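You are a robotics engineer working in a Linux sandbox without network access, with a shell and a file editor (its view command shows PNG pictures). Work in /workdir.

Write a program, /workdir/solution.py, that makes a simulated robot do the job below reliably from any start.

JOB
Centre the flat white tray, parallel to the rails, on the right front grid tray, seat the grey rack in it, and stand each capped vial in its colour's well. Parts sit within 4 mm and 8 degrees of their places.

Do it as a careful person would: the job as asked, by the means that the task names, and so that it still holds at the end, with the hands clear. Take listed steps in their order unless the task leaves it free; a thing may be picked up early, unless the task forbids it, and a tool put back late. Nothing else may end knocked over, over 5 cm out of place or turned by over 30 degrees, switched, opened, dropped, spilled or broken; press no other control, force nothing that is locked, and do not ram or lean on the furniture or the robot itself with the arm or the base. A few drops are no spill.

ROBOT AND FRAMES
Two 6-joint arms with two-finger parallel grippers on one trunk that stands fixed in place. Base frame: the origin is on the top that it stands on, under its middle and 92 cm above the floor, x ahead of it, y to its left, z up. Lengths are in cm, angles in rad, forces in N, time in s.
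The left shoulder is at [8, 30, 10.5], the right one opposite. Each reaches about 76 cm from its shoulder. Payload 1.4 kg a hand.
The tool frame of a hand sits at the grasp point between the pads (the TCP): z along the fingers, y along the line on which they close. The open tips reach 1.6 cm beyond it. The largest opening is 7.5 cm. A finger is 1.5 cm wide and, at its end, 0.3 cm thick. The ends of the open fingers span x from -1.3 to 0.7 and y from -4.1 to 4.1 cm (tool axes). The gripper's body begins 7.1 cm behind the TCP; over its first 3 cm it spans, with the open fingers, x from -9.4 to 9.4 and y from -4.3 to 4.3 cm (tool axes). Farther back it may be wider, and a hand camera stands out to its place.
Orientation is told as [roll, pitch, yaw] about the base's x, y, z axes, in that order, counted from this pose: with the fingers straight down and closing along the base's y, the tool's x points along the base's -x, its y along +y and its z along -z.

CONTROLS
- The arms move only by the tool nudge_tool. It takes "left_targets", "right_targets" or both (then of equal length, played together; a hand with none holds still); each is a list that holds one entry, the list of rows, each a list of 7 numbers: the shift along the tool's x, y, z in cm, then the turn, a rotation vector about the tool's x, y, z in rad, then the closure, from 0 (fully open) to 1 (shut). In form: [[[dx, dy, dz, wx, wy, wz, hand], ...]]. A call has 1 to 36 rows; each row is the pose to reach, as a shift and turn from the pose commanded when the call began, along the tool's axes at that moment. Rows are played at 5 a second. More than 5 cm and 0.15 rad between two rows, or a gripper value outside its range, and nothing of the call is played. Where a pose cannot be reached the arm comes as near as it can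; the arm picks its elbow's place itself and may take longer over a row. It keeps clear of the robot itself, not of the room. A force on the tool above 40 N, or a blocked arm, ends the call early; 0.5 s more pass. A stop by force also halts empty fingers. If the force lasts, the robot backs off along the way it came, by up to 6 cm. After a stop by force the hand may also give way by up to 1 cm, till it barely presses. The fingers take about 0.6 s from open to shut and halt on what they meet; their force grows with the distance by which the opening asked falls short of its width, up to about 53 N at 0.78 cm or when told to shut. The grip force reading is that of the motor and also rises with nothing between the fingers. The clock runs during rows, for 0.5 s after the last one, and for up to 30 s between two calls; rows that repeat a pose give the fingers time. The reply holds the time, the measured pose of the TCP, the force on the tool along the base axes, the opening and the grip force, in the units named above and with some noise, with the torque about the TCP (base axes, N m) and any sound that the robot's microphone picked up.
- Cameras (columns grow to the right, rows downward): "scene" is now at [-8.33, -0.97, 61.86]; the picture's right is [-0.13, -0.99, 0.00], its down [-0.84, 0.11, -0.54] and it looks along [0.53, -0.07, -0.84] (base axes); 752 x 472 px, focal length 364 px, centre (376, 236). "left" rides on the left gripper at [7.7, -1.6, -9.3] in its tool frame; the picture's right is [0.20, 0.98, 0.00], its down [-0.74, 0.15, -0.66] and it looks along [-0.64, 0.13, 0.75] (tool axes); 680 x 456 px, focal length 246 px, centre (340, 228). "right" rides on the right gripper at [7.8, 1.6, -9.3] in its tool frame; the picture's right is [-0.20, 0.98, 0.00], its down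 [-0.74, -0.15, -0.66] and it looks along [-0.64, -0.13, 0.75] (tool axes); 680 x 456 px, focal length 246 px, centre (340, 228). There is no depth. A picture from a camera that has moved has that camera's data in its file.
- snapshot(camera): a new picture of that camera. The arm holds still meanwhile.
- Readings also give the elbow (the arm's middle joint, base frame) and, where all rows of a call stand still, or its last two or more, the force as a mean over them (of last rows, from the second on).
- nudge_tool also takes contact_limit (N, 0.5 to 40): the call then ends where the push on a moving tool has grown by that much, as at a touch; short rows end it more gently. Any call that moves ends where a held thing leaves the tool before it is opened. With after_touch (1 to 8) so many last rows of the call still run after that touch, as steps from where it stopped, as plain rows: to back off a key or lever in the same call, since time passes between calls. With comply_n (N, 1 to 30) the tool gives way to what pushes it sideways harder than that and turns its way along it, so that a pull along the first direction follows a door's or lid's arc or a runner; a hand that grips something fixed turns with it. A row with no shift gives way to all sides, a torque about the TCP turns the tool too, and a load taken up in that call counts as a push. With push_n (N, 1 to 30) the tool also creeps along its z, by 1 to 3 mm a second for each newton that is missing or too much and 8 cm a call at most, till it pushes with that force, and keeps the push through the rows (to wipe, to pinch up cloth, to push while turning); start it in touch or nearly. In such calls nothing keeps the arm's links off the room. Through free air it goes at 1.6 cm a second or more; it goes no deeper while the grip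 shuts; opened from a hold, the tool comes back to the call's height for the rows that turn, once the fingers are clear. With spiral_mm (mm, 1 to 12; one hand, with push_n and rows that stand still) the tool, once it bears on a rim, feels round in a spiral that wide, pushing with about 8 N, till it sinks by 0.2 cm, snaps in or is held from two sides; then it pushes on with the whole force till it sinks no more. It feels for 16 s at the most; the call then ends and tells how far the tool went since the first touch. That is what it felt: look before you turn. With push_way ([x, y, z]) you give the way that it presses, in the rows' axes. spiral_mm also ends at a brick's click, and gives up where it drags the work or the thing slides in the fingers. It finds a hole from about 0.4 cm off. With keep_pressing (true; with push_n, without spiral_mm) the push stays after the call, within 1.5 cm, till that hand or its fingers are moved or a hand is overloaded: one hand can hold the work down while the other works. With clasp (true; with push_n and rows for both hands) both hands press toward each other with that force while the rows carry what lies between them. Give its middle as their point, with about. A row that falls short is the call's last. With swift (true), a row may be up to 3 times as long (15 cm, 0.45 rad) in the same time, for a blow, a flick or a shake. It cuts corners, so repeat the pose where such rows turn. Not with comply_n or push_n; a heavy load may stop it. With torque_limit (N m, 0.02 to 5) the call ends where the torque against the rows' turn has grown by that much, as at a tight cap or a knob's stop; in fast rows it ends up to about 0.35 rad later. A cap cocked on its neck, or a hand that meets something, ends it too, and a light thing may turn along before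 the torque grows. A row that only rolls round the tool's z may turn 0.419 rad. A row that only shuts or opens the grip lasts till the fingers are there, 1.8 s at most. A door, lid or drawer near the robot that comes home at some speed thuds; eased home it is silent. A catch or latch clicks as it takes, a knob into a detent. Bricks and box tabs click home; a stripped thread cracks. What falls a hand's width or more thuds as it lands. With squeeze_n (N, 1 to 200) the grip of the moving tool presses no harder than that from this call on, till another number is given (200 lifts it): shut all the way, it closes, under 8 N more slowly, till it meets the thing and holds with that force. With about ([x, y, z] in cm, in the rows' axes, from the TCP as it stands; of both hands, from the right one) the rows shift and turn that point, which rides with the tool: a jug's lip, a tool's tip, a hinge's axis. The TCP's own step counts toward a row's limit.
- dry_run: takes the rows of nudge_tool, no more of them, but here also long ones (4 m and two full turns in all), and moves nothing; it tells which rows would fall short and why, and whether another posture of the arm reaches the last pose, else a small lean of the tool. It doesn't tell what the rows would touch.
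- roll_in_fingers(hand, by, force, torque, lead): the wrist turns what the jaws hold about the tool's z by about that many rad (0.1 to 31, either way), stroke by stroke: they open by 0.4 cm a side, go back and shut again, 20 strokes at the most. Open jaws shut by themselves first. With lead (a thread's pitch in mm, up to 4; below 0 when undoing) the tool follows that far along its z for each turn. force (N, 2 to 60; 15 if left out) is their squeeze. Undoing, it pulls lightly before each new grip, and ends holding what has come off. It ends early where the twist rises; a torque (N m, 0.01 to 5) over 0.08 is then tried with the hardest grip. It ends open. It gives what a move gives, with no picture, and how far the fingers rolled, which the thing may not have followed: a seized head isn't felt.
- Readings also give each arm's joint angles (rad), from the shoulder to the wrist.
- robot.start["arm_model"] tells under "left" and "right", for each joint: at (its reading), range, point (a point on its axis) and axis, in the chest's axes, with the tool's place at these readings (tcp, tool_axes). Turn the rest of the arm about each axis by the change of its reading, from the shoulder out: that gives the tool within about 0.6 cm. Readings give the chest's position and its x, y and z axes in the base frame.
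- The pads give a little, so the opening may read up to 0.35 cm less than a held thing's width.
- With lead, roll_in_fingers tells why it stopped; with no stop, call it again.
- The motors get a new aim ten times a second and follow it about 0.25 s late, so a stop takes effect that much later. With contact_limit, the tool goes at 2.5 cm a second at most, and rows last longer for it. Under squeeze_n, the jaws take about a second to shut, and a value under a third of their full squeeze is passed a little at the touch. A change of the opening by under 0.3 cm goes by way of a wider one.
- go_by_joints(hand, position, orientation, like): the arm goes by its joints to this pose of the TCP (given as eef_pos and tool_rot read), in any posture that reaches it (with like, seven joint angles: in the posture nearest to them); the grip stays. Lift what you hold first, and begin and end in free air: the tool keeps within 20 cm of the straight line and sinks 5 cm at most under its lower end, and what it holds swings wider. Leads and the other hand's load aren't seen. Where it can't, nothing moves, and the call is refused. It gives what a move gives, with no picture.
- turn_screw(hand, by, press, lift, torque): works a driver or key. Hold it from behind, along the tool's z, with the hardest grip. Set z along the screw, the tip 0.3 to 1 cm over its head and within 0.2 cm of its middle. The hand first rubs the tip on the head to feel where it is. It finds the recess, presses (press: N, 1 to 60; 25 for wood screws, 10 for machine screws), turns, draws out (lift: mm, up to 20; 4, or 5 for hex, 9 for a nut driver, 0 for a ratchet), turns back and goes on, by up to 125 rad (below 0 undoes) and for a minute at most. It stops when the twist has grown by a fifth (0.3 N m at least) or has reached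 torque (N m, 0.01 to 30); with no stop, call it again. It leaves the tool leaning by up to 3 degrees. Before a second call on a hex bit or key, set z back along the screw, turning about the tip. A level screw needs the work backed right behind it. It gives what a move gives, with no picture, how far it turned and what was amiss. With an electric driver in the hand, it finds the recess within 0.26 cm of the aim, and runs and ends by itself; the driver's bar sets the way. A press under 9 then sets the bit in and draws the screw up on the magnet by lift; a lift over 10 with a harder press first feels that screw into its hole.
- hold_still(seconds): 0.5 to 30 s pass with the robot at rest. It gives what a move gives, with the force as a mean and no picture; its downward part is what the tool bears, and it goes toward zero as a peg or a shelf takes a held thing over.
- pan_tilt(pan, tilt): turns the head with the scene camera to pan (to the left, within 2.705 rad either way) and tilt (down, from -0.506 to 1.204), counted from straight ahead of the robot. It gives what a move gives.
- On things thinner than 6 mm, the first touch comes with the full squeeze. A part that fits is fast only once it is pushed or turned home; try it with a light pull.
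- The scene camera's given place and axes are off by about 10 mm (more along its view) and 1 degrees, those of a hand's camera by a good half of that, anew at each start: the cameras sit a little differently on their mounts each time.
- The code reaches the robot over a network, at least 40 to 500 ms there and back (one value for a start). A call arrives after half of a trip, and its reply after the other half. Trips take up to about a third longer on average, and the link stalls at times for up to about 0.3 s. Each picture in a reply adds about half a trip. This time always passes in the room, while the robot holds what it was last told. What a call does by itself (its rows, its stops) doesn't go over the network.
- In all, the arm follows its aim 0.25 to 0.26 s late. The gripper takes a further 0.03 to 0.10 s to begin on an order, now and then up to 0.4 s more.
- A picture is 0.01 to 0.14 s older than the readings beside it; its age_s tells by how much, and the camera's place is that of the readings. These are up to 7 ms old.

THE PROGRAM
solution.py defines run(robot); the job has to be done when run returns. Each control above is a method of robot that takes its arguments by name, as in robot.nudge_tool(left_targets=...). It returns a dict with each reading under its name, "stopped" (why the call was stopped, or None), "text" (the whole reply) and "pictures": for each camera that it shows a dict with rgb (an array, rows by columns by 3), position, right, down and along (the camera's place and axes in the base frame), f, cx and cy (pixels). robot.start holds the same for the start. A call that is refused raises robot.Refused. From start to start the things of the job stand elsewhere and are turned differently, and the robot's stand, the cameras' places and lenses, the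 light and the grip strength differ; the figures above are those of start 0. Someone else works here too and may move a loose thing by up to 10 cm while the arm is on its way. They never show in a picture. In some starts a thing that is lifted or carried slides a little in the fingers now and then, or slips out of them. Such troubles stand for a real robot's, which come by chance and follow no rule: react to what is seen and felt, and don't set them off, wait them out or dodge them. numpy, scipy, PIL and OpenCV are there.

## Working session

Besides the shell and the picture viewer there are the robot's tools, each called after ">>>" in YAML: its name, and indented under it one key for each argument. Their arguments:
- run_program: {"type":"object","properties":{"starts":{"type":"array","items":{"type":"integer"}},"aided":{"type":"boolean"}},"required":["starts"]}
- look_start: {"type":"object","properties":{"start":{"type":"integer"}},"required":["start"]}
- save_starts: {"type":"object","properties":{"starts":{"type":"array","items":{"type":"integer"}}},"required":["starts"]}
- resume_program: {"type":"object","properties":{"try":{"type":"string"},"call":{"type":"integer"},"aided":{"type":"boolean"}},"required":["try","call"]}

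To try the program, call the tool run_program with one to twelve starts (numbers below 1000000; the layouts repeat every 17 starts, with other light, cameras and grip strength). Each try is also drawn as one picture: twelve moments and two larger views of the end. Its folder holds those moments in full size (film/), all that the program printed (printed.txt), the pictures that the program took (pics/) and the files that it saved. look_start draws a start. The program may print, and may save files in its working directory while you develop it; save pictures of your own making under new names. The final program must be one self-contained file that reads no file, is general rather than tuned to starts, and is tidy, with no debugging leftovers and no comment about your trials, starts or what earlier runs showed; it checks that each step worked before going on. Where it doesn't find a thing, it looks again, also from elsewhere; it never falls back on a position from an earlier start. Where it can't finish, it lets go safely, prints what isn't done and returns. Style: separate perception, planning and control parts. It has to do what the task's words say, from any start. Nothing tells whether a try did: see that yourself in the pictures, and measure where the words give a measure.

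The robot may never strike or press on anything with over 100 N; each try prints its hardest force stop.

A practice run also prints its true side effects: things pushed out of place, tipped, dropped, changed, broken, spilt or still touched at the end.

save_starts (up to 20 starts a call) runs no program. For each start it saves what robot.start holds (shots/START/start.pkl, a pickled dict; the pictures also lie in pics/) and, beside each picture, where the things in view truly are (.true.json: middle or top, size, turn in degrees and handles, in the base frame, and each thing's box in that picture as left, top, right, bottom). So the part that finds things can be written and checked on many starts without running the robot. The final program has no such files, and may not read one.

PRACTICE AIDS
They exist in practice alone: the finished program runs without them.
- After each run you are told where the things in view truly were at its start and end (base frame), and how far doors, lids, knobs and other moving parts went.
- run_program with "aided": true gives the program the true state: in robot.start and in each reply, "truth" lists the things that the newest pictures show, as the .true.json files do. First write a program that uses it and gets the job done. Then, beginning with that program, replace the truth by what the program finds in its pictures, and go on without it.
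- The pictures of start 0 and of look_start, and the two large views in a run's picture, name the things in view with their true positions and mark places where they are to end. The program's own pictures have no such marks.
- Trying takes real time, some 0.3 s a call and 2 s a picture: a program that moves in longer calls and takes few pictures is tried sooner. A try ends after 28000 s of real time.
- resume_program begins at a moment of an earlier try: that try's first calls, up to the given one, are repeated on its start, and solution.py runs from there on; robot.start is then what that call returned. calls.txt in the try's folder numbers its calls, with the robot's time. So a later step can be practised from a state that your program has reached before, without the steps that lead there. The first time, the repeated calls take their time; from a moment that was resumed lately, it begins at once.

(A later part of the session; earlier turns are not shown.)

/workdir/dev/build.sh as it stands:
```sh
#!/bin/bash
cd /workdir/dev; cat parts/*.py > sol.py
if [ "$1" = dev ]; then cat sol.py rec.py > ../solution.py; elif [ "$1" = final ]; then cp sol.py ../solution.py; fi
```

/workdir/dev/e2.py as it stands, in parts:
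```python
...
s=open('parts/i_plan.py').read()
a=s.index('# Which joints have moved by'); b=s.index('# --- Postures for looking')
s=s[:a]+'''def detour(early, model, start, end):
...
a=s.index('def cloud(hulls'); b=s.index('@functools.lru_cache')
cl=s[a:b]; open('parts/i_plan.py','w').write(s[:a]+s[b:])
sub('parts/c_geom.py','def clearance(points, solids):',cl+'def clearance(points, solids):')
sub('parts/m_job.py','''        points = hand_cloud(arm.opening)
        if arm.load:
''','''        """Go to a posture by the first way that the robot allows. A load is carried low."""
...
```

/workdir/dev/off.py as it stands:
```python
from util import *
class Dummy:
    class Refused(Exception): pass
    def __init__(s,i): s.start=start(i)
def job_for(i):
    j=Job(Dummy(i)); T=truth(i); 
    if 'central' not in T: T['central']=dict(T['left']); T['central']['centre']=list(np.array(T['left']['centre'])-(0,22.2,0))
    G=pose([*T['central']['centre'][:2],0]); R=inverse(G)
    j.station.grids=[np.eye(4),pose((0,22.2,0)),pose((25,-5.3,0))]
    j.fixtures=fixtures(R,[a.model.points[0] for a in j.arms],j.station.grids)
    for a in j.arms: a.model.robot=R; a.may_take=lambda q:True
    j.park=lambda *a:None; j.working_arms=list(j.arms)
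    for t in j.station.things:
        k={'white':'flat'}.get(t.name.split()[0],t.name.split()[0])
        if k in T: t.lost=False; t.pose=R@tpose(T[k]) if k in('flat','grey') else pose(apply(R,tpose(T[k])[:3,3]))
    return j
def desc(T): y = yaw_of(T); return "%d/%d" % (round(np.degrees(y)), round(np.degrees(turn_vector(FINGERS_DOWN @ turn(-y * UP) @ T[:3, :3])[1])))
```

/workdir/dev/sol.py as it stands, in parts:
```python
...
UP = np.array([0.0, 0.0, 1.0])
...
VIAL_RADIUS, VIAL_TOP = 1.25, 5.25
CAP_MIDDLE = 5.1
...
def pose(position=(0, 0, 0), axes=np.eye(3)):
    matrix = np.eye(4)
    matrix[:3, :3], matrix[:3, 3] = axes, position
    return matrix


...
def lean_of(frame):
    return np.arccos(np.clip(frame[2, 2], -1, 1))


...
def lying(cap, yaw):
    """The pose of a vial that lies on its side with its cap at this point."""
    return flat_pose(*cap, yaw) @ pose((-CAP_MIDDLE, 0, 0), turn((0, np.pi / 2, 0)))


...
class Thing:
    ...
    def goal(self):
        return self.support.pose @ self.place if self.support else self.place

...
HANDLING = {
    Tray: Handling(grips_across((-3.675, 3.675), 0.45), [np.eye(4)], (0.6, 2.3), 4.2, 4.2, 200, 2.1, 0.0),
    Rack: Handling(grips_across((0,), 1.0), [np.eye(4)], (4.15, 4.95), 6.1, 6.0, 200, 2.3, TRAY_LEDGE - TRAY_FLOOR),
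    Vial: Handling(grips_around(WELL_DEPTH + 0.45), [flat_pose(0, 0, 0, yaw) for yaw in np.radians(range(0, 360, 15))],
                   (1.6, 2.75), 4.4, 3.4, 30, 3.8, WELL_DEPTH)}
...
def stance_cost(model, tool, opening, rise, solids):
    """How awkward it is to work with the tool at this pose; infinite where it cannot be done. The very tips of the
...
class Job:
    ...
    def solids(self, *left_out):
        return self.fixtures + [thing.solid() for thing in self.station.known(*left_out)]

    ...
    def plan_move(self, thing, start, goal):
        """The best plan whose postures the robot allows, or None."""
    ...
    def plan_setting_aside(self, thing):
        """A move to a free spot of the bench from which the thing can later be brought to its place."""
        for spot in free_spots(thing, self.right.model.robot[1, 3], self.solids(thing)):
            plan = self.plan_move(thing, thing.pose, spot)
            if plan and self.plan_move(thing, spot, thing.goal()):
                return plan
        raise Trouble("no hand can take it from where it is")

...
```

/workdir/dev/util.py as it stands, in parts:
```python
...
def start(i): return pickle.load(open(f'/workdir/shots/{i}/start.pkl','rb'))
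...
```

```bash
cd /workdir/dev; bash build.sh dev; cd ../runs; for s in 53 54 65 64 56; do echo == $s; awk '/TEST DROP/{f=1} f' 026_start$s/trace.txt | grep -E "pick.*orange|locate.*orange|set_down" | head -5 | cut -c1-150; done; for s in 55 57; do echo == $s; awk '/TEST DROP/{f=1} f' 026_start$s/trace.txt | grep -E "pick.*orange|locate True orange|set_down" | head -9 | cut -c1-150; done;  for s in 64 56; do echo == $s; awk '/TEST DROP/{f++} f>1' 026_start$s/trace.txt | grep -E "pick.*blue|locate True blue|set_down" | head -9 | cut -c1-150; done
```

```text
== 53
309 locate True orange [-27.32 6.72 1.11 90.24 52.23 -90.93] (58, 0.62) T [-28.5 4.8] z1.2 f-0.4 y61 t91
508 pick right orange vial 60/-38 [-0.63 0. ] 0.0 13.0 ====
512 locate True orange [-27.1 7.28 1.14 90. 52.7 -90.42] (74, 0.81) T [-28.5 4.8] z1.2 f-0.4 y61 t91
527 set_down [-28.5 8.87 0. 0. 0. 135. ] ----
549 pick left orange vial -150/-30 [-0.1 -0.39] 0.0 1.0 ====
== 54
314 locate True orange [ -21.79 3.35 1.1 101.87 40.11 -102.38] (58, 0.6) T [-23.8 1.7] z1.2 f-0.3 y221 t91
518 pick right orange vial 43/-38 [-0.63 0. ] 0.0 12.9 ====
522 locate True orange [ -21.84 3.5 1.11 101.37 40.52 -102.08] (71, 0.76) T [-23.8 1.7] z1.2 f-0.3 y221 t91
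537 set_down [-28.5 1.84 0. 0. 0. 135. ] ----
558 pick left orange vial -151/-30 [-0.1 -0.39] 0.0 0.4 ====
== 65
291 locate True orange [-20.09 -0.56 1.33 90.87 52.4 -90.7 ] (59, 0.54) T [-21.4 -2.8] z1.2 f-0.4 y63 t91
490 pick right orange vial 60/-38 [-0.63 0. ] 0.0 12.7 ====
494 locate True orange [-20.07 -0.57 1.19 91.08 52.17 -90.94] (77, 0.82) T [-21.4 -2.8] z1.2 f-0.4 y63 t91
509 set_down [-28.5 17.55 0. 0. 0. 150. ] ----
528 pick right orange vial 150/-20 [-0.27 0. ] 0.0 0.2 ====
== 64
293 locate True orange [ -27.64 12.21 1.06 118.48 15.63 -119.94] (58, 0.76) T [-30.2 11.5] z1.2 f-0.4 y16 t91
473 pick right orange vial 15/-37 [-0.63 0. ] 0.0 13.0 ====
477 locate True orange [ -27.73 12.19 1.1 118.4 16.07 -119.56] (68, 0.72) T [-30.2 11.5] z1.2 f-0.4 y16 t91
492 set_down [-28.5 19.77 0. 0. 0. 150. ] ----
527 pick right orange vial 165/-10 [-0.13 -0.04] 0.0 0.1 ====
== 56
383 locate True orange [-21.26 -0.73 1.29 81.48 60.48 -81.49] (52, 0.48) T [-22. -3.1] z1.2 f-0.5 y77 t91
601 pick right orange vial 73/-38 [-0.63 0. ] 0.0 12.3 ====
604 locate True orange [-21.22 -0.67 1.21 80.84 61.07 -80.77] (71, 0.76) T [-22. -3.1] z1.2 f-0.5 y77 t91
619 set_down [-28.5 12.43 0. 0. 0. 135. ] ----
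658 pick right orange vial 134/-31 [-0.4 0. ] 0.0 0.8 ====
== 55
308 locate True orange [-22.45 3.38 1.19 -33.44 85.73 33.27] (73, 0.66) T [-20.6 5.3] z1.2 f-0.4 y46 t91
538 locate True orange [-22.42 3.4 1.1 -33.78 85.78 33.52] (74, 0.67) T [-20.6 5.3] z1.2 f-0.4 y46 t91
554 locate True orange [-22.39 3.42 1.12 -33.39 85.8 33.19] (69, 0.63) T [-20.6 5.3] z1.2 f-0.4 y46 t91
563 locate True orange [-22.34 3.41 1.05 -33.97 85.76 33.7 ] (76, 0.69) T [-20.6 5.3] z1.2 f-0.4 y46 t91
577 locate True orange [-22.36 3.43 1.01 -34.05 85.75 33.77] (68, 0.62) T [-20.6 5.3] z1.2 f-0.4 y46 t91
591 locate True orange [-22.29 3.43 1.02 -33.96 85.74 33.69] (58, 0.53) T [-20.6 5.3] z1.2 f-0.4 y46 t91
600 locate True orange [-22.33 3.41 0.99 -34.13 85.76 33.83] (73, 0.66) T [-20.6 5.3] z1.2 f-0.4 y46 t91
613 locate True orange [-22.3 3.39 0.95 -34.32 85.75 33.99] (74, 0.67) T [-20.6 5.3] z1.2 f-0.4 y46 t91
626 locate True orange [-22.28 3.4 0.97 -33.98 85.85 33.65] (55, 0.5) T [-20.6 5.3] z1.2 f-0.4 y46 t91
== 57
267 locate True orange [ -27.99 8.5 1.09 -110.16 29.02 111.14] (52, 0.63) T [-30.3 9.8] z1.2 f-0.5 y-30 t91
454 locate True orange [ -28.04 8.48 1.1 -109.81 29.45 110.85] (66, 0.69) T [-30.3 9.8] z1.2 f-0.5 y-30 t91
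484 set_down [-28.5 32.29 0. 0. 0. -30. ] ----
586 pick right orange vial -15/0 [0. 0.] 0.0 1.0 ====
590 locate True orange [ -28.12 8.51 1.24 -110.51 29.42 110.52] (64, 0.67) T [-30.3 9.8] z1.2 f-0.5 y-30 t91
606 pick right orange vial -15/0 [0. 0.] 0.0 1.0 ====
610 locate True orange [ -28.12 8.52 1.25 -110.47 29.78 110.15] (62, 0.65) T [-30.3 9.8] z1.2 f-0.5 y-30 t91
616 locate True orange [ -28.05 8.48 1.15 -110.46 29.53 110.42] (72, 0.75) T [-30.3 9.8] z1.2 f-0.5 y-30 t91
643 pick right orange vial -15/0 [0. 0.] 0.0 1.0 ====
== 64
422 locate True blue [ 1.29 -7.35 3.83 18.3 88.58 -18.32] (26, 0.76) T [ 1.6 -7.2] z6.9 f5.2 y135 t92
492 set_down [-28.5 19.77 0. 0. 0. 150. ] ----
526 locate True blue [ -0.02 -5.74 6.4 30.36 86.14 -30.41] (40, 0.41) T [ 1.6 -7.2] z6.9 f5.2 y135 t92
594 locate True blue [ 1.12 -5.65 6.51 32.93 85.44 -32.99] (47, 0.47) T [ 1.6 -7.2] z6.9 f5.2 y135 t92
617 locate True blue [ 1.25 -6.17 6.57 34.34 84.85 -34.52] (46, 0.46) T [ 1.6 -7.2] z6.9 f5.2 y135 t92
635 locate True blue [ 1.35 -6.11 6.61 34.6 84.55 -34.91] (46, 0.46) T [ 1.6 -7.2] z6.9 f5.2 y135 t92
650 locate True blue [ 1.02 -6.11 6.63 34.92 84.21 -35.38] (56, 0.58) T [ 1.6 -7.2] z6.9 f5.2 y135 t92
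668 locate True blue [ 0.93 -5.95 6.66 35.18 83.94 -35.76] (48, 0.46) T [ 1.6 -7.2] z6.9 f5.2 y135 t92
686 locate True blue [ 0.74 -5.92 6.69 34.72 83.88 -35.4 ] (50, 0.48) T [ 1.6 -7.2] z6.9 f5.2 y135 t92
== 56
533 locate True blue [-3.73 -6.48 4.13 -0.01 -0.01 -0. ] (39, 0.45) T [ 0.4 -7.8] z6.9 f5.1 y101 t86
619 set_down [-28.5 12.43 0. 0. 0. 135. ] ----
639 pick right blue vial 0/-30 [-0.4 0. ] 0.0 1.6 ====
643 locate True blue [ 0.27 -3.71 6.03 26.58 87.08 -26.59] (36, 0.47) T [ 1. -5.2] z6.9 f5.2 y152 t92
656 locate True blue [ -0.47 -3.86 6.06 26.12 87.2 -26.13] (30, 0.4) T [ 1. -5.2] z6.9 f5.2 y152 t92
713 locate True blue [ 1.6 -4.65 6.15 23.82 87.57 -23.87] (47, 0.52) T [ 1. -5.2] z6.9 f5.2 y152 t92
729 locate True blue [ 1.61 -4.74 6.17 24.02 87.45 -24.1 ] (45, 0.49) T [ 1. -5.2] z6.9 f5.2 y152 t92
742 locate True blue [ 3.17 -6.89 1.24 -1.66 89.98 1.65] (26, 0.68) T [ 1. -5.2] z6.9 f5.2 y152 t92
760 locate True blue [-7.48 -1.47 4.02 -0.08 0.03 0. ] (45, 0.47) T [ 1. -5.2] z6.9 f5.2 y152 t92
```

```bash
cd /workdir/dev; cat > t68.py <<'E'
from off import *
def case(i,cen,yaw):
    j=job_for(i); S=j.station
    for t in S.things: t.pose=t.goal(); t.placed=True; t.lost=False
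    t=S.vials[4]; t.placed=False; t.pose=lying(np.array(cen,float),np.radians(yaw))@pose((CAP_MIDDLE-VIAL_TOP/2)*UP); t0=time.time(); out=[]
    for step in range(3):
        if j.plan_move(t,t.pose,t.goal()): out.append('ok'); break
        try: p=j.plan_setting_aside(t)
        except Trouble:
            H=HANDLING[Vial]; out.append('NONE takings:'+str([[round(float(min(stance_cost(a.model,t.pose@s@g,H.taking,H.rise,j.solids(t)) for s in H.spins)),1) for c,g in H.grips[-5:]] for a in j.arms])); break
        out.append('%s %s->%s %.0f %s'%(p.arm.hand[0],desc(p.start@p.grip),desc(p.goal@p.grip),p.cost,'laid' if lean_of(p.goal)>1 else 'up')); t.pose=p.goal
    print(i,cen,yaw,out,round(time.time()-t0),flush=True)
if sys.argv[1]=='0':
    for yaw in (0,45,90,135,-45,-90): case(4,(-20.6,5.3,1.15),yaw)
else:
    case(6,(-30.3,9.8,1.2),150); case(13,(1.6,-7.2,6.9),-45); case(5,(1,-6.2,6.9),-28); case(12,(-0.5,-7,6.9),-140); case(12,(0,-6.75,6.9),-100)
E
export OMP_NUM_THREADS=1; python t68.py 0 > o1.txt 2>&1 & python t68.py 1 > o2.txt 2>&1; wait; cat o1.txt o2.txt
```

```text
4 (-20.6, 5.3, 1.15) 0 ['NONE takings:[[inf, inf, 1.0, inf, 2.3], [inf, inf, 1.0, inf, 2.3]]'] 27
4 (-20.6, 5.3, 1.15) 45 ['NONE takings:[[inf, inf, 1.0, 1.0, 2.3], [inf, inf, 1.0, inf, 2.3]]'] 28
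4 (-20.6, 5.3, 1.15) 90 ['l -90/-38->30/52 13 up', 'ok'] 6
4 (-20.6, 5.3, 1.15) 135 ['l -45/-38->30/52 13 up', 'ok'] 6
4 (-20.6, 5.3, 1.15) -45 ['NONE takings:[[inf, inf, 1.0, inf, 2.3], [inf, inf, 1.0, 1.0, 2.5]]'] 28
4 (-20.6, 5.3, 1.15) -90 ['r 90/-38->-45/52 13 up', 'ok'] 6
6 (-30.3, 9.8, 1.2) 150 ['NONE takings:[[inf, inf, inf, inf, inf], [inf, inf, 1.6, 1.2, inf]]'] 26
13 (1.6, -7.2, 6.9) -45 ['NONE takings:[[inf, inf, inf, inf, inf], [inf, inf, inf, inf, inf]]'] 18
5 (1, -6.2, 6.9) -28 ['NONE takings:[[inf, inf, inf, inf, inf], [inf, inf, inf, inf, inf]]'] 19
12 (-0.5, -7, 6.9) -140 ['NONE takings:[[inf, inf, inf, inf, inf], [inf, inf, inf, inf, inf]]'] 18
12 (0, -6.75, 6.9) -100 ['r 80/-38->-45/52 14 up', 'ok'] 6
```

```bash
cd /workdir/dev && wc -l parts/*.py && cat build.sh && cat parts/i_plan.py
```

```text
   63 parts/a_head.py
  144 parts/c_geom.py
  190 parts/d_view.py
  106 parts/e_grid.py
  195 parts/f_things.py
  327 parts/g_world.py
  101 parts/h_model.py
  239 parts/i_plan.py
  224 parts/k_arm.py
  336 parts/m_job.py
 1925 total
#!/bin/bash
cd /workdir/dev; cat parts/*.py > sol.py
if [ "$1" = dev ]; then cat sol.py rec.py > ../solution.py; elif [ "$1" = final ]; then cp sol.py ../solution.py; fi
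# --- Clearance and paths ------------------------------------------------------------------------------

@functools.lru_cache(maxsize=None)
def hand_cloud(opening):
    camera = list(itertools.product((5.0, 10.8), (-3.8, 3.8), (-7.4, -13)))
    wrist = list(itertools.product((-8.4, -0.4), (-4, 4), (-11, -22)))
    return cloud(gripper_hulls(opening) + [camera, wrist])


def open_hand_room(tool, solids):
    return clearance(apply(tool, hand_cloud(FULL_OPENING)), solids)


BENCH = Solid(pose(-10 * UP), (200, 200), 10, 0)
UNSEEN_VIALS = Solid(pose((BENCH_X[1] - 100, 0, 0)), (100, 200), VIAL_TOP, 0)


def fixtures(robot, shoulders, grids):
    """What stands fast: the bench and what bounds its free stretch, the grid trays, the robot's trunk and arm bases."""
    return ([BENCH, Solid(pose((np.mean(BENCH_X), BENCH_Y[0] - 22, 0)), (18, 20), PANEL_TOP, 0),
             Solid(pose((0, BENCH_Y[1] + 50, 0)), (100, 50), 100, 0),
             *(Solid(robot, (0, 0), drum.high, drum.radius) for drum in TRUNK)]
            + [Solid(robot @ pose((x, y, 0)), *shape) for x, y, _ in shoulders for shape in ARM_BASE]
            + [Solid(grid, GRID_HALF, GRID_TOP, 0) for grid in grids])


def free_spots(thing, middle, solids):
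    """Poses on the bench with room for a thing, the roomy ones near the given y first. A vial that has fallen over
    may also be laid there, with its cap toward the robot."""
    points = cloud([thing.corners()]) * (1, 1, 0) + UP
    spots = [pose((x, middle + y, 0)) for x in BENCH_X[1] - np.array([5, 9, 13]) for y in range(-24, 25, 4)]
    rooms = [clearance(apply(spot, points), [solid for solid in solids if solid.pose[2, 3] > -1]) for spot in spots]
    merits = [min(room, 6) - 0.15 * abs(spot[1, 3] - middle) for spot, room in zip(spots, rooms)]
    spots = [spots[i] for i in np.argsort(merits)[::-1] if rooms[i] > 2.2][:8]
    if lean_of(thing.pose) > 1:
        spots += [spot @ lying(VIAL_RADIUS * UP, yaw) @ pose(VIAL_TOP / 2 * UP)
                  for spot in spots[:4] for yaw in (3.1, 3.7, 2.5)]
    return spots


def eased(count):
    """Shares of a way, from its start to its end, that begin and end gently."""
    shares = np.linspace(0, 1, int(count) + 3)
    return shares ** 2 * (3 - 2 * shares)


def line(model, joints, end, step=2.0):
    """Joint angles that lead the tool straight to a pose."""
    start, path = model.tool(joints), [joints]
    for share in eased(gap(start, end, 25) / step)[1:]:
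        path.append(model.nearest_joints(moved(start, share * change_between(start, end)), path[-1]))
    return path


def sweep(model, start, end):
    """Joint angles that swing the arm to another posture while the tool's height and lean change evenly."""
    first, last, path = model.tool(start), model.tool(end), []
    for share in eased(max(gap(first, last, 30) / 2.4, abs(end - start).max() / 0.08)):
        joints, level = start + share * (end - start), first[2] + share * (last[2] - first[2])
        tool = model.tool(joints)
        tool = moved(tool, np.r_[0, 0, 0, np.cross(tool[:3, :3] @ unit(level[:3]), UP)])
        path.append(model.nearest_joints(at_height(tool, level[3]), joints))
    return path


def detour(early, model, start, end):
    """A sweep in which the joints marked as early move before the others."""
    between = np.where(early, end, start)
    return sweep(model, start, between) + sweep(model, between, end)


def carriage(model, start, end):
    """A sweep in which the tool goes in straight lines, and between the bench and the rails by way of the grid
    trays, so that a load has something under it."""
    path = sweep(model, start, end)
    tools = np.array([model.tool(joints) for joints in path])
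    corners = tools[[0, -1], :2, 3]
    if (corners[0, 0] < BENCH_X[1]) != (corners[1, 0] < BENCH_X[1]):
        crossing = np.interp(BENCH_X[1], *corners[np.argsort(corners[:, 0])].T)
        corners = np.insert(corners, 1, (BENCH_X[1], max(crossing, -GRID_HALF[1] / 2)), 0)
    marks = np.r_[0, np.cumsum(length(np.diff(corners, axis=0)))]
    tools[:, :2, 3] = np.transpose([np.interp(marks[-1] * eased(len(path) - 3), marks, axis) for axis in corners.T])
    return [model.nearest_joints(tool, joints) for tool, joints in zip(tools, path)]


SWEEPS = [sweep, functools.partial(detour, np.arange(6) == 0), functools.partial(detour, np.arange(6) > 0)]


def route(model, start, end, way, height, points, solids):
    """A path up, across in this way and down to another posture: at this height, or just as much higher as these
    points of the tool need to pass."""
    options = []
    while height < 22:
        up, down = (line(model, joints, raised(model.tool(joints), max(0, height - model.tool(joints)[2, 3])))
                    for joints in (start, end))
        across = way(model, up[-1], down[-1])
        room = min(clearance(apply(model.tool(joints), points), [*solids, UNSEEN_VIALS]) for joints in across)
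        options.append((room - 0.01 * height, up + across + down[::-1]))
        if room > 1.8:
            break
        height += max(0.7, 1.9 - room)
    return max(options, key=lambda option: option[0])[1]


# --- Postures for looking -----------------------------------------------------------------------------

def tool_axes(yaw, tilt):
    """Fingers down, turned by yaw, and leaning toward the camera's side by tilt."""
    return turn(np.radians(yaw) * UP) @ FINGERS_DOWN @ turn((0, np.radians(tilt), 0))


def parking_posture(outward):
    """Joint angles with the hand raised, and swung by this share of the whole way out to the arm's own side."""
    return np.array([-1.3 * outward, 0.2, 1.35, 1.45, np.pi / 2, 0])


def widest_parking(model, solids):
    postures = [parking_posture(outward) for outward in np.linspace(1, 0, 11)]
    return next((joints for joints in postures if open_hand_room(model.tool(joints), solids) > 4), postures[-1])


def overview_postures(model, point, solids):
    """Joint angles at which the hand camera looks down on a point, those square to the rails and steep first."""
    options = sorted(itertools.product((0, -20, 20, -45, 45, -80, 80), (-10, -25, -40), (2.5, -1)),
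                     key=lambda option: abs(option[0]) - 0.5 * option[1])
    tools = [pose(point, tool_axes(yaw, tilt)) @ pose((-ahead, 0, -12)) for yaw, tilt, ahead in options]
    postures = [model.joints_for(tool) for tool in tools if open_hand_room(tool, solids) > 1.5]
    return [joints for joints in postures if joints is not None]


def calibration_postures(model, grids, solids, count):
    """Joint angles, as unlike each other as may be, at which the hand camera sees a front grid tray."""
    options = []
    for grid, yaw, tilt, distance in itertools.product(grids[:2], range(-100, 101, 20), (5, -25), (-2, 8, 16, 24)):
        tool = grid @ flat_pose(0, 0, 13, np.radians(yaw)) @ pose((-distance, 0, 0), tool_axes(0, tilt))
        if tool[0, 3] < 2 and open_hand_room(tool, solids) > 3:
            options.append(model.joints_for(tool))
    options = np.array([joints for joints in options if joints is not None and model.margins(joints).min() > 0.06])
    if len(options) < count:
        return list(options)
    chosen = [options[length(options - options.mean(0)).argmin()]]
    while len(chosen) < count:
        chosen.append(options[length((options[:, None] - chosen) * (2, 1, 1, 1, 1, 0.7)).min(1).argmax()])
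    return sorted(chosen, key=lambda joints: yaw_of(model.tool(joints)))


# --- Grips --------------------------------------------------------------------------------------------

def grip_at(x, y, tips, yaw, tilt):
    """The tool's pose in a thing's frame, with the pads over (x, y) and the fingertips' lowest corner at tips."""
    height = tips + 0.8 * np.cos(np.radians(tilt)) + 0.72 * abs(np.sin(np.radians(tilt)))
    return pose((x, y, height), tool_axes(yaw, tilt)) @ pose(-0.8 * UP)


def grips_across(places, tips):
    """Grips across a long thing, with their costs."""
    return [(0.03 * abs(tilt) + 0.4 * abs(y), grip_at(x, y, tips, yaw, tilt)) for x in places
            for y in (0, -2.5, 2.5, -5, 5, -8, 8, -11, 11) for yaw in (90, -90) for tilt in range(-40, 21, 10)]


def grips_around(tips):
    """Grips on a vial, with their costs. Those at about 50 degrees can take it lying and stand it up; those
    beyond can only turn it as it lies."""
    return [(0.0006 * (tilt + 5) ** 2 + 0.1 * max(0, abs(tilt + 15) - 15),
             grip_at(0, 0, tips + 0.25 * (abs(tilt) > 45), 0, tilt))
            for tilt in (0, -10, -20, -30, -40, 35, -48, 52, -90, 90, -115)]


# How a kind of thing is handled: its grips, the turns that leave it unchanged, the openings at which the fingers hold
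# it, the openings for taking and leaving it, the squeeze, how far the hand must rise to be clear of it, and
# how deep it sinks into its place. The tray is too wide for the fingers, so they pinch one of its long walls.
Handling = namedtuple("Handling", "grips spins widths taking leaving squeeze rise depth")
HANDLING = {
    Tray: Handling(grips_across((-3.675, 3.675), 0.45), [np.eye(4)], (0.6, 2.3), 4.2, 4.2, 200, 2.1, 0.0),
    Rack: Handling(grips_across((0,), 1.0), [np.eye(4)], (4.15, 4.95), 6.1, 6.0, 200, 2.3, TRAY_LEDGE - TRAY_FLOOR),
    Vial: Handling(grips_around(WELL_DEPTH + 0.45), [flat_pose(0, 0, 0, yaw) for yaw in np.radians(range(0, 360, 15))],
                   (1.6, 2.75), 4.4, 3.4, 30, 3.8, WELL_DEPTH)}

# A move. The open fingers may come down off the grip's middle by aside, opened that much wider on either side.
Plan = namedtuple("Plan", "cost arm grip aside start goal")


def stance_cost(model, tool, opening, rise, solids):
    """How awkward it is to work with the tool at this pose; infinite where it cannot be done. The very tips of the
    fingers need no room."""
    points = hand_cloud(opening)
    room = clearance(apply(tool, points[points[:, 2] < 1.1]), solids)
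    low = model.joints_for(tool) if room > 0.3 else None
    high = model.joints_for(raised(tool, rise), low) if low is not None else None
    if high is None:
        return np.inf
    strain = np.maximum(0, (0.2, 0.2, 0.45, 0.2, 0.2, 0.2) - model.margins(high))
    return 3 * max(0, 1.5 - room) ** 2 + 10 * strain @ strain


def leaving_spins(model, handling, goal, grip, solids):
    """The spins, with their costs, by which a thing in this grip can be left at a goal, best first."""
    spins = [(stance_cost(model, goal @ spin @ grip, handling.leaving, handling.rise, solids), spin)
             for spin in handling.spins]
    return sorted((entry for entry in spins if entry[0] < np.inf), key=lambda entry: entry[0])


def taking_stance(handling, plan):
    """The pose of the open hand in the thing's frame, and its opening."""
    return plan.grip @ pose((0, plan.aside, 0)), handling.taking + 2 * abs(plan.aside)


def hand_height(grip):
    """How high the hand's lowest point lies over the foot of a thing in this grip."""
    return apply(grip, hand_cloud(0))[:, 2].min()


def seating_pose(goal, grip, depth):
    """The tool's pose with a thing sunk this deep into its place; higher where the fingertips would meet the rim."""
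    return raised(goal @ grip, max(0, depth + 0.3 - hand_height(grip)))


def plan_moves(arms, thing, start, start_solids, goal, goal_solids):
    """The moves by which a thing can be taken from one pose to another, best first. Grips like those that have
    failed count as worse."""
    plans, handling = [], HANDLING[type(thing)]
    sidestep = min(1.5, (FULL_OPENING - handling.taking) / 2)
    sunk = thing.belongs_near(start) or thing.belongs_near(goal)
    grips = [(cost, grip) for cost, grip in handling.grips if not sunk or hand_height(grip) > handling.depth]
    for arm, (grip_cost, grip) in itertools.product(arms, grips):
        taking = [stance_cost(arm.model, start @ spin @ grip, handling.taking, handling.rise, start_solids)
                  for spin in handling.spins]
        if min(taking) < np.inf:
            plans += [Plan(grip_cost + cost + last_cost + 0.5 * abs(side), arm, first @ grip, side * sidestep,
                           start, goal @ last @ inverse(first))
                      for last_cost, last in leaving_spins(arm.model, handling, goal, grip, goal_solids)[:1]
                      for first, cost in zip(handling.spins, taking) if cost < np.inf for side in (0, 1, -1)]
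    plans.sort(key=lambda plan: plan.cost + sum(cost for grip, cost in thing.failed_grips if gap(grip, plan.grip) < 3))
    for plan in plans:
        stance, opening = taking_stance(handling, plan)
        if stance_cost(plan.arm.model, start @ stance, opening, handling.rise, start_solids) < np.inf:
            yield plan
```

```bash
cd /workdir/dev && cat parts/m_job.py; cat t68.py
```

```text
# ======================================================================================================
# The job's steps
# ======================================================================================================

class Job:
    HEAD_TILT = 0.98
    MOST_TRIES, MOST_STEPS, AWKWARD = 11, 70, 3.0
    FEELING_WAYS = [(0, 0), (0, 0), (0.18, 0), (-0.18, 0), (0, 0.18), (0, -0.18)]

    def __init__(self, robot):
        self.robot, self.station = robot, Station()
        self.left, self.right = self.arms = Arm(robot, "left"), Arm(robot, "right")
        self.working_arms = []
        self.parking = {self.left: parking_posture(0), self.right: parking_posture(1)}
        self.pan = robot.start["head pan, tilt"][0]
        self.scene_frame = np.eye(4)
        self.fixtures = []

    # --- Getting about ---

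    def solids(self, *left_out):
        return self.fixtures + [thing.solid() for thing in self.station.known(*left_out)]

    def solids_around(self, thing, where):
        """What the hand has to keep clear of with a thing at this pose. Its place leaves room for the fingers."""
        return self.solids(thing, *(thing.supports() if thing.belongs_near(where) else []))

    def travel(self, arm, joints, settling=Arm.SETTLING):
        """Go to a posture by the first way that the robot allows. A load is carried low."""
        points, ways, height = hand_cloud(arm.opening), SWEEPS, 9.5
        if arm.load:
            points = np.r_[points, apply(inverse(arm.grip), cloud([arm.load.corners()], 12))]
            ways, height = [carriage, *SWEEPS], 6.5
        arm.renew_aim()
        for way in ways:
            with contextlib.suppress(OutOfReach):
                arm.follow(route(arm.model, arm.joints, joints, way, height, points, self.solids(arm.load)), settling)
                return
        raise OutOfReach(f"the {arm.hand} arm has no way there")

    def park(self, *left_out):
        for arm in self.arms:
            if arm not in left_out and abs(arm.joints - self.parking[arm]).max() > 0.1:
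                self.travel(arm, self.parking[arm], settling=0)

    def bring(self, arm, joints):
        """Bring one arm into a posture, with the other one out of its way."""
        self.park(arm)
        self.travel(arm, joints)

    # --- Looking ---

    def scene(self, aside=0.0, up=0.0):
        self.park()
        self.robot.pan_tilt(pan=self.pan + aside, tilt=self.HEAD_TILT - up)
        view = View(self.robot.snapshot(camera="scene")["pictures"]["scene"])
        view.camera = self.scene_frame @ view.camera
        return view

    def overview(self, points):
        """A hand camera's view from above of these points, or None where no arm gets there."""
        points, middle = np.array(points, float), np.mean(points, 0)
        for arm in sorted(self.working_arms, key=lambda arm: length(arm.tool[:3, 3] - middle)):
            postures = overview_postures(arm.model, middle, self.solids())
            for joints in sorted(postures, key=lambda joints: -arm.would_show(joints, points).sum()):
                self.park(arm)
                if arm.may_take(joints):
                    arm.opening = FULL_OPENING
                    with contextlib.suppress(OutOfReach):
                        self.travel(arm, joints)
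                        return arm.look()
        return None

    def search(self, thing):
        """Look for a thing where it was put and where it was last, by the head, and all over the bench and the grid
        trays. The order changes from try to try, so that no look-alike misleads for good."""
        spots = itertools.compress((thing.goal(), thing.pose), (thing.seatings, thing.tries))
        near = [(self.overview, apply(spot, thing.corners())) for spot in spots]
        by_head = [(self.scene, aside) for aside in (0, 0.4, -0.4)]
        around = [(self.overview, [(x, y, 0)]) for x in (-28, -2) for y in (5, -15, 25, -35, 45)]
        lookouts = [by_head + around + near, near + by_head + around, by_head + near + around][thing.tries % 3]
        for view in filter(None, (look(where) for look, where in lookouts)):
            self.station.survey(view)
            if not thing.lost:
                return
        raise Trouble(f"the {thing.name} is nowhere to be seen")

    def find_station(self):
        for aside, up in itertools.product((0, 0.4, -0.4), (0, 0.2)):
            frame = self.station.found_in(self.scene(aside, up))
            if frame is not None:
                break
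        else:
            raise Trouble("the grid trays are nowhere to be seen")
        self.scene_frame, robot = frame, flat_pose(*frame[:2, 3], 0, yaw_of(frame))
        self.fixtures = fixtures(robot, [arm.model.points[0] for arm in self.arms], self.station.grids)
        for arm in self.arms:
            arm.model.robot = robot
            self.parking[arm] = widest_parking(arm.model, self.fixtures)

    def calibrate(self, arm):
        """Learn where the hand and its camera truly are, by looking at the grid trays in several postures."""
        looks = []
        for joints in calibration_postures(arm.model, self.station.grids, self.solids(), 9):
            if self.attempt(self.bring, arm, joints):
                looks.append((arm.look(), arm.joints))
        if len(looks) > 4 and arm.calibrated_by(looks, self.station):
            self.working_arms.append(arm)
        else:
            raise Trouble(f"the {arm.hand} arm could not be calibrated")

    def measuring_view(self, things):
        """A view of these things' places that is tied to the grid trays."""
        view = self.overview(np.concatenate([apply(thing.goal(), thing.corners()) for thing in things]))
        if not (view and self.station.ties(view)):
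            view = self.scene()
            if not self.station.ties(view):
                raise Trouble("the grid tray was not seen")
        return view

    def inspect(self, latest):
        """Measure from above whether the latest thing and those that it rests on sit in their places."""
        view = self.measuring_view([latest if latest in self.station.vials else self.station.tray])
        for thing in reversed(latest.supports()):
            if thing.shows_in(view):
                self.station.judge(view, thing)
        self.station.judge(view, latest)

    def inspect_all(self):
        """Measure whether all that was placed still sits, looking again for what the fingers hide."""
        unseen = [thing for thing in self.station.things if thing.placed]
        for _ in range(3):
            if unseen:
                view = self.measuring_view(unseen)
                for thing in [thing for thing in unseen if thing.shows_in(view)]:
                    self.station.judge(view, thing)
                    unseen.remove(thing)

    # --- Choosing a move ---

    def plan_move(self, thing, start, goal):
        """The best plan whose postures the robot allows, or None."""
        solids = functools.partial(self.solids_around, thing)
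        for plan in plan_moves(self.working_arms, thing, start, solids(start), goal, solids(goal)):
            self.park(plan.arm)
            ends = plan.start @ taking_stance(HANDLING[type(thing)], plan)[0], plan.goal @ plan.grip
            if all(plan.arm.may_take(plan.arm.model.nearest_joints(end)) for end in ends):
                return plan
        return None

    def plan_setting_aside(self, thing):
        """A move to a free spot of the bench from which the thing can later be brought to its place."""
        for spot in free_spots(thing, self.right.model.robot[1, 3], self.solids(thing)):
            plan = self.plan_move(thing, thing.pose, spot)
            if plan and self.plan_move(thing, spot, thing.goal()):
                return plan
        raise Trouble("no hand can take it from where it is")

    # --- Picking up ---

    def approach(self, thing, plan):
        """Bring the open fingers around a thing, looking again on the way down."""
        arm, handling, expected = plan.arm, HANDLING[type(thing)], thing.pose
        stance, arm.opening = taking_stance(handling, plan)
        self.bring(arm, arm.model.nearest_joints(raised(expected @ stance, handling.rise + 4)))
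        view = arm.look()
        if not self.station.locate(view, thing, 12):
            raise Trouble("it was gone when the hand came")
        if self.station.notices_moves(view, thing) or thing.shift_from(expected) > 2:
            raise Trouble("things had moved when the hand came")
        thing.pose = thing.alike(expected)
        arm.reach(raised(thing.pose @ stance, handling.rise), 0.12)
        self.look_closely(arm, thing)
        if not arm.lower(thing.pose @ stance, 0.6):
            raise Trouble("the fingers met something on their way down")
        view = self.look_closely(arm, thing)
        if thing is self.station.tray and thing.shift_from(thing.goal()) < 3 and thing.shift_from(expected) < 0.8:
            thing.pose[1, 3] = (self.station.pose_in(view) @ expected)[1, 3]

    def look_closely(self, arm, thing):
        view = arm.look()
        if not self.station.track(view, thing, thing.close_spread):
            raise Trouble("it was lost from sight")
        return view

    def pick(self, thing, plan):
        arm, thing.placed = plan.arm, False
        try:
            self.approach(thing, plan)
            arm.grasp(thing, plan.grip[:3, 3])
            self.check_grip(arm)
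        except Trouble as trouble:
            thing.failed_grips.append((plan.grip, 3.0 if isinstance(trouble, OutOfReach) else 0.4))
            raise
        arm.reach(arm.lift(3), 0.3)
        self.check_grip(arm)

    def check_grip(self, arm):
        """See whether and how the fingers still hold their load. Returns the view."""
        if not arm.holds():
            raise Trouble("it is not between the fingers")
        view = arm.look()
        self.station.follow_held(view, arm.load, arm.tool, arm.load.grip_at_width(arm.grip, arm.width))
        arm.grip = inverse(arm.load.pose) @ arm.tool
        return view

    # --- Putting down ---

    def carry(self, arm, goal, height):
        """Carry the load above a goal, anew if it slides on the way. Returns the spin with which it arrives."""
        handling, solids = HANDLING[type(arm.load)], self.solids_around(arm.load, goal)
        for _ in range(4):
            grip = arm.grip
            spin = next((spin for _, spin in leaving_spins(arm.model, handling, goal, grip, solids)
                         if arm.may_take(arm.model.nearest_joints(goal @ spin @ grip))), None)
            if spin is None:
                break
            self.bring(arm, arm.model.nearest_joints(raised(goal @ spin @ grip, height)))
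            self.check_grip(arm)
            if gap(grip, arm.grip) < 0.8:
                return spin
        raise Trouble("it cannot be put down as it is held")

    def set_down(self, arm, spot):
        goal = spot @ self.carry(arm, spot, 2.5)
        arm.reach(raised(goal @ arm.grip, 0.8), 0.2)
        self.check_grip(arm)
        arm.lower(raised(goal @ arm.grip, -0.2))
        arm.release()

    def line_up(self, arm, spin, aside):
        """Bring the load just above its place, looking again while it slides. Returns the tool's pose to seat it."""
        depth = HANDLING[type(arm.load)].depth
        for look in range(4):
            grip = arm.grip
            goal = self.station.goal_in(self.check_grip(arm), arm.load) @ spin
            tool = seating_pose(goal, arm.grip, depth) @ pose((*aside, 0))
            arm.reach(raised(tool, depth + 0.6), 0.08 if look else 0.15)
            if look and gap(grip, arm.grip, 3) < 0.3:
                break
        return tool

    def seat(self, arm):
        """Line the load up with its place, lower it in and let go. Where it catches, feel a little to each side."""
        thing, depth = arm.load, HANDLING[type(arm.load)].depth
        spin = self.carry(arm, thing.goal(), depth + 2.5)
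        for aside in self.FEELING_WAYS:
            tool = self.line_up(arm, spin, aside)
            if arm.lower(raised(tool, max(depth - 0.9, 0))):
                arm.lower(raised(tool, -0.2))
                arm.release()
                thing.note_seating()
                return
            arm.lift(1.5)
        thing.doubt_supports()
        raise Trouble("it would not go into its place")

    # --- The job as a whole ---

    def recover(self, arm):
        """After a trouble, put back what the hand still holds, and get the fingers clear."""
        if arm.holds():
            with contextlib.suppress(Trouble, self.robot.Refused):
                arm.lift(2)
                self.set_down(arm, arm.origin)
        if arm.holds():
            arm.feel_down()
            arm.release()
        elif arm.load:
            arm.load.note_fall(arm.tool @ inverse(arm.grip))
            arm.load = None
        if arm.tool[2, 3] < 12:
            arm.set_opening(min(max(arm.opening, arm.width + 1), FULL_OPENING))
            arm.lift(4)

    def attempt(self, step, *arguments):
        """Take a step, and tell whether it went through."""
        try:
            step(*arguments)
            return True
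        except (Trouble, self.robot.Refused) as trouble:
            print(f"Setback: {trouble}")
        for arm in self.arms:
            with contextlib.suppress(Trouble, self.robot.Refused):
                self.recover(arm)
        return False

    def handle(self, thing):
        """Bring a thing to its place; where that cannot be done in one move or is not due yet, to a free spot.
        An awkward move waits until the other things have had their turn, which may make room for it."""
        if thing.is_due() and thing.sits():
            self.inspect(thing)
            return
        placing = thing.is_due() and self.plan_move(thing, thing.pose, thing.goal())
        if thing.tries == 1 and not (placing and placing.cost < self.AWKWARD):
            return
        plan = placing or self.plan_setting_aside(thing)
        self.pick(thing, plan)
        if not placing:
            self.set_down(plan.arm, plan.goal)
            return
        self.seat(plan.arm)
        if thing in self.station.vials:
            self.station.judge_in_rack(plan.arm.look(), thing)
        else:
            self.inspect(thing)

    def see_to(self, thing):
        if thing.lost:
            thing.tries += 0 if self.attempt(self.search, thing) else 3
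            return
        thing.tries += 1
        if not self.attempt(self.handle, thing):
            thing.lost, thing.placed = True, False

    def do(self):
        if not self.attempt(self.find_station):
            return
        for arm in 2 * self.arms:
            if arm not in self.working_arms:
                self.attempt(self.calibrate, arm)
        for _ in range(self.MOST_STEPS):
            if not self.station.next_thing(self.MOST_TRIES):
                self.attempt(self.inspect_all)
            thing = self.station.next_thing(self.MOST_TRIES)
            if not thing:
                return
            self.see_to(thing)


def run(robot):
    job = Job(robot)
    job.do()
    job.attempt(job.park)
    for thing in job.station.unplaced():
        print(f"Not done: the {thing.name} is not in its place.")
from off import *
def case(i,cen,yaw):
    j=job_for(i); S=j.station
    for t in S.things: t.pose=t.goal(); t.placed=True; t.lost=False
    t=S.vials[4]; t.placed=False; t.pose=lying(np.array(cen,float),np.radians(yaw))@pose((CAP_MIDDLE-VIAL_TOP/2)*UP); t0=time.time(); out=[]
    for step in range(3):
        if j.plan_move(t,t.pose,t.goal()): out.append('ok'); break
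        try: p=j.plan_setting_aside(t)
        except Trouble:
            H=HANDLING[Vial]; out.append('NONE takings:'+str([[round(float(min(stance_cost(a.model,t.pose@s@g,H.taking,H.rise,j.solids(t)) for s in H.spins)),1) for c,g in H.grips[-5:]] for a in j.arms])); break
        out.append('%s %s->%s %.0f %s'%(p.arm.hand[0],desc(p.start@p.grip),desc(p.goal@p.grip),p.cost,'laid' if lean_of(p.goal)>1 else 'up')); t.pose=p.goal
    print(i,cen,yaw,out,round(time.time()-t0),flush=True)
if sys.argv[1]=='0':
    for yaw in (0,45,90,135,-45,-90): case(4,(-20.6,5.3,1.15),yaw)
else:
    case(6,(-30.3,9.8,1.2),150); case(13,(1.6,-7.2,6.9),-45); case(5,(1,-6.2,6.9),-28); case(12,(-0.5,-7,6.9),-140); case(12,(0,-6.75,6.9),-100)
```

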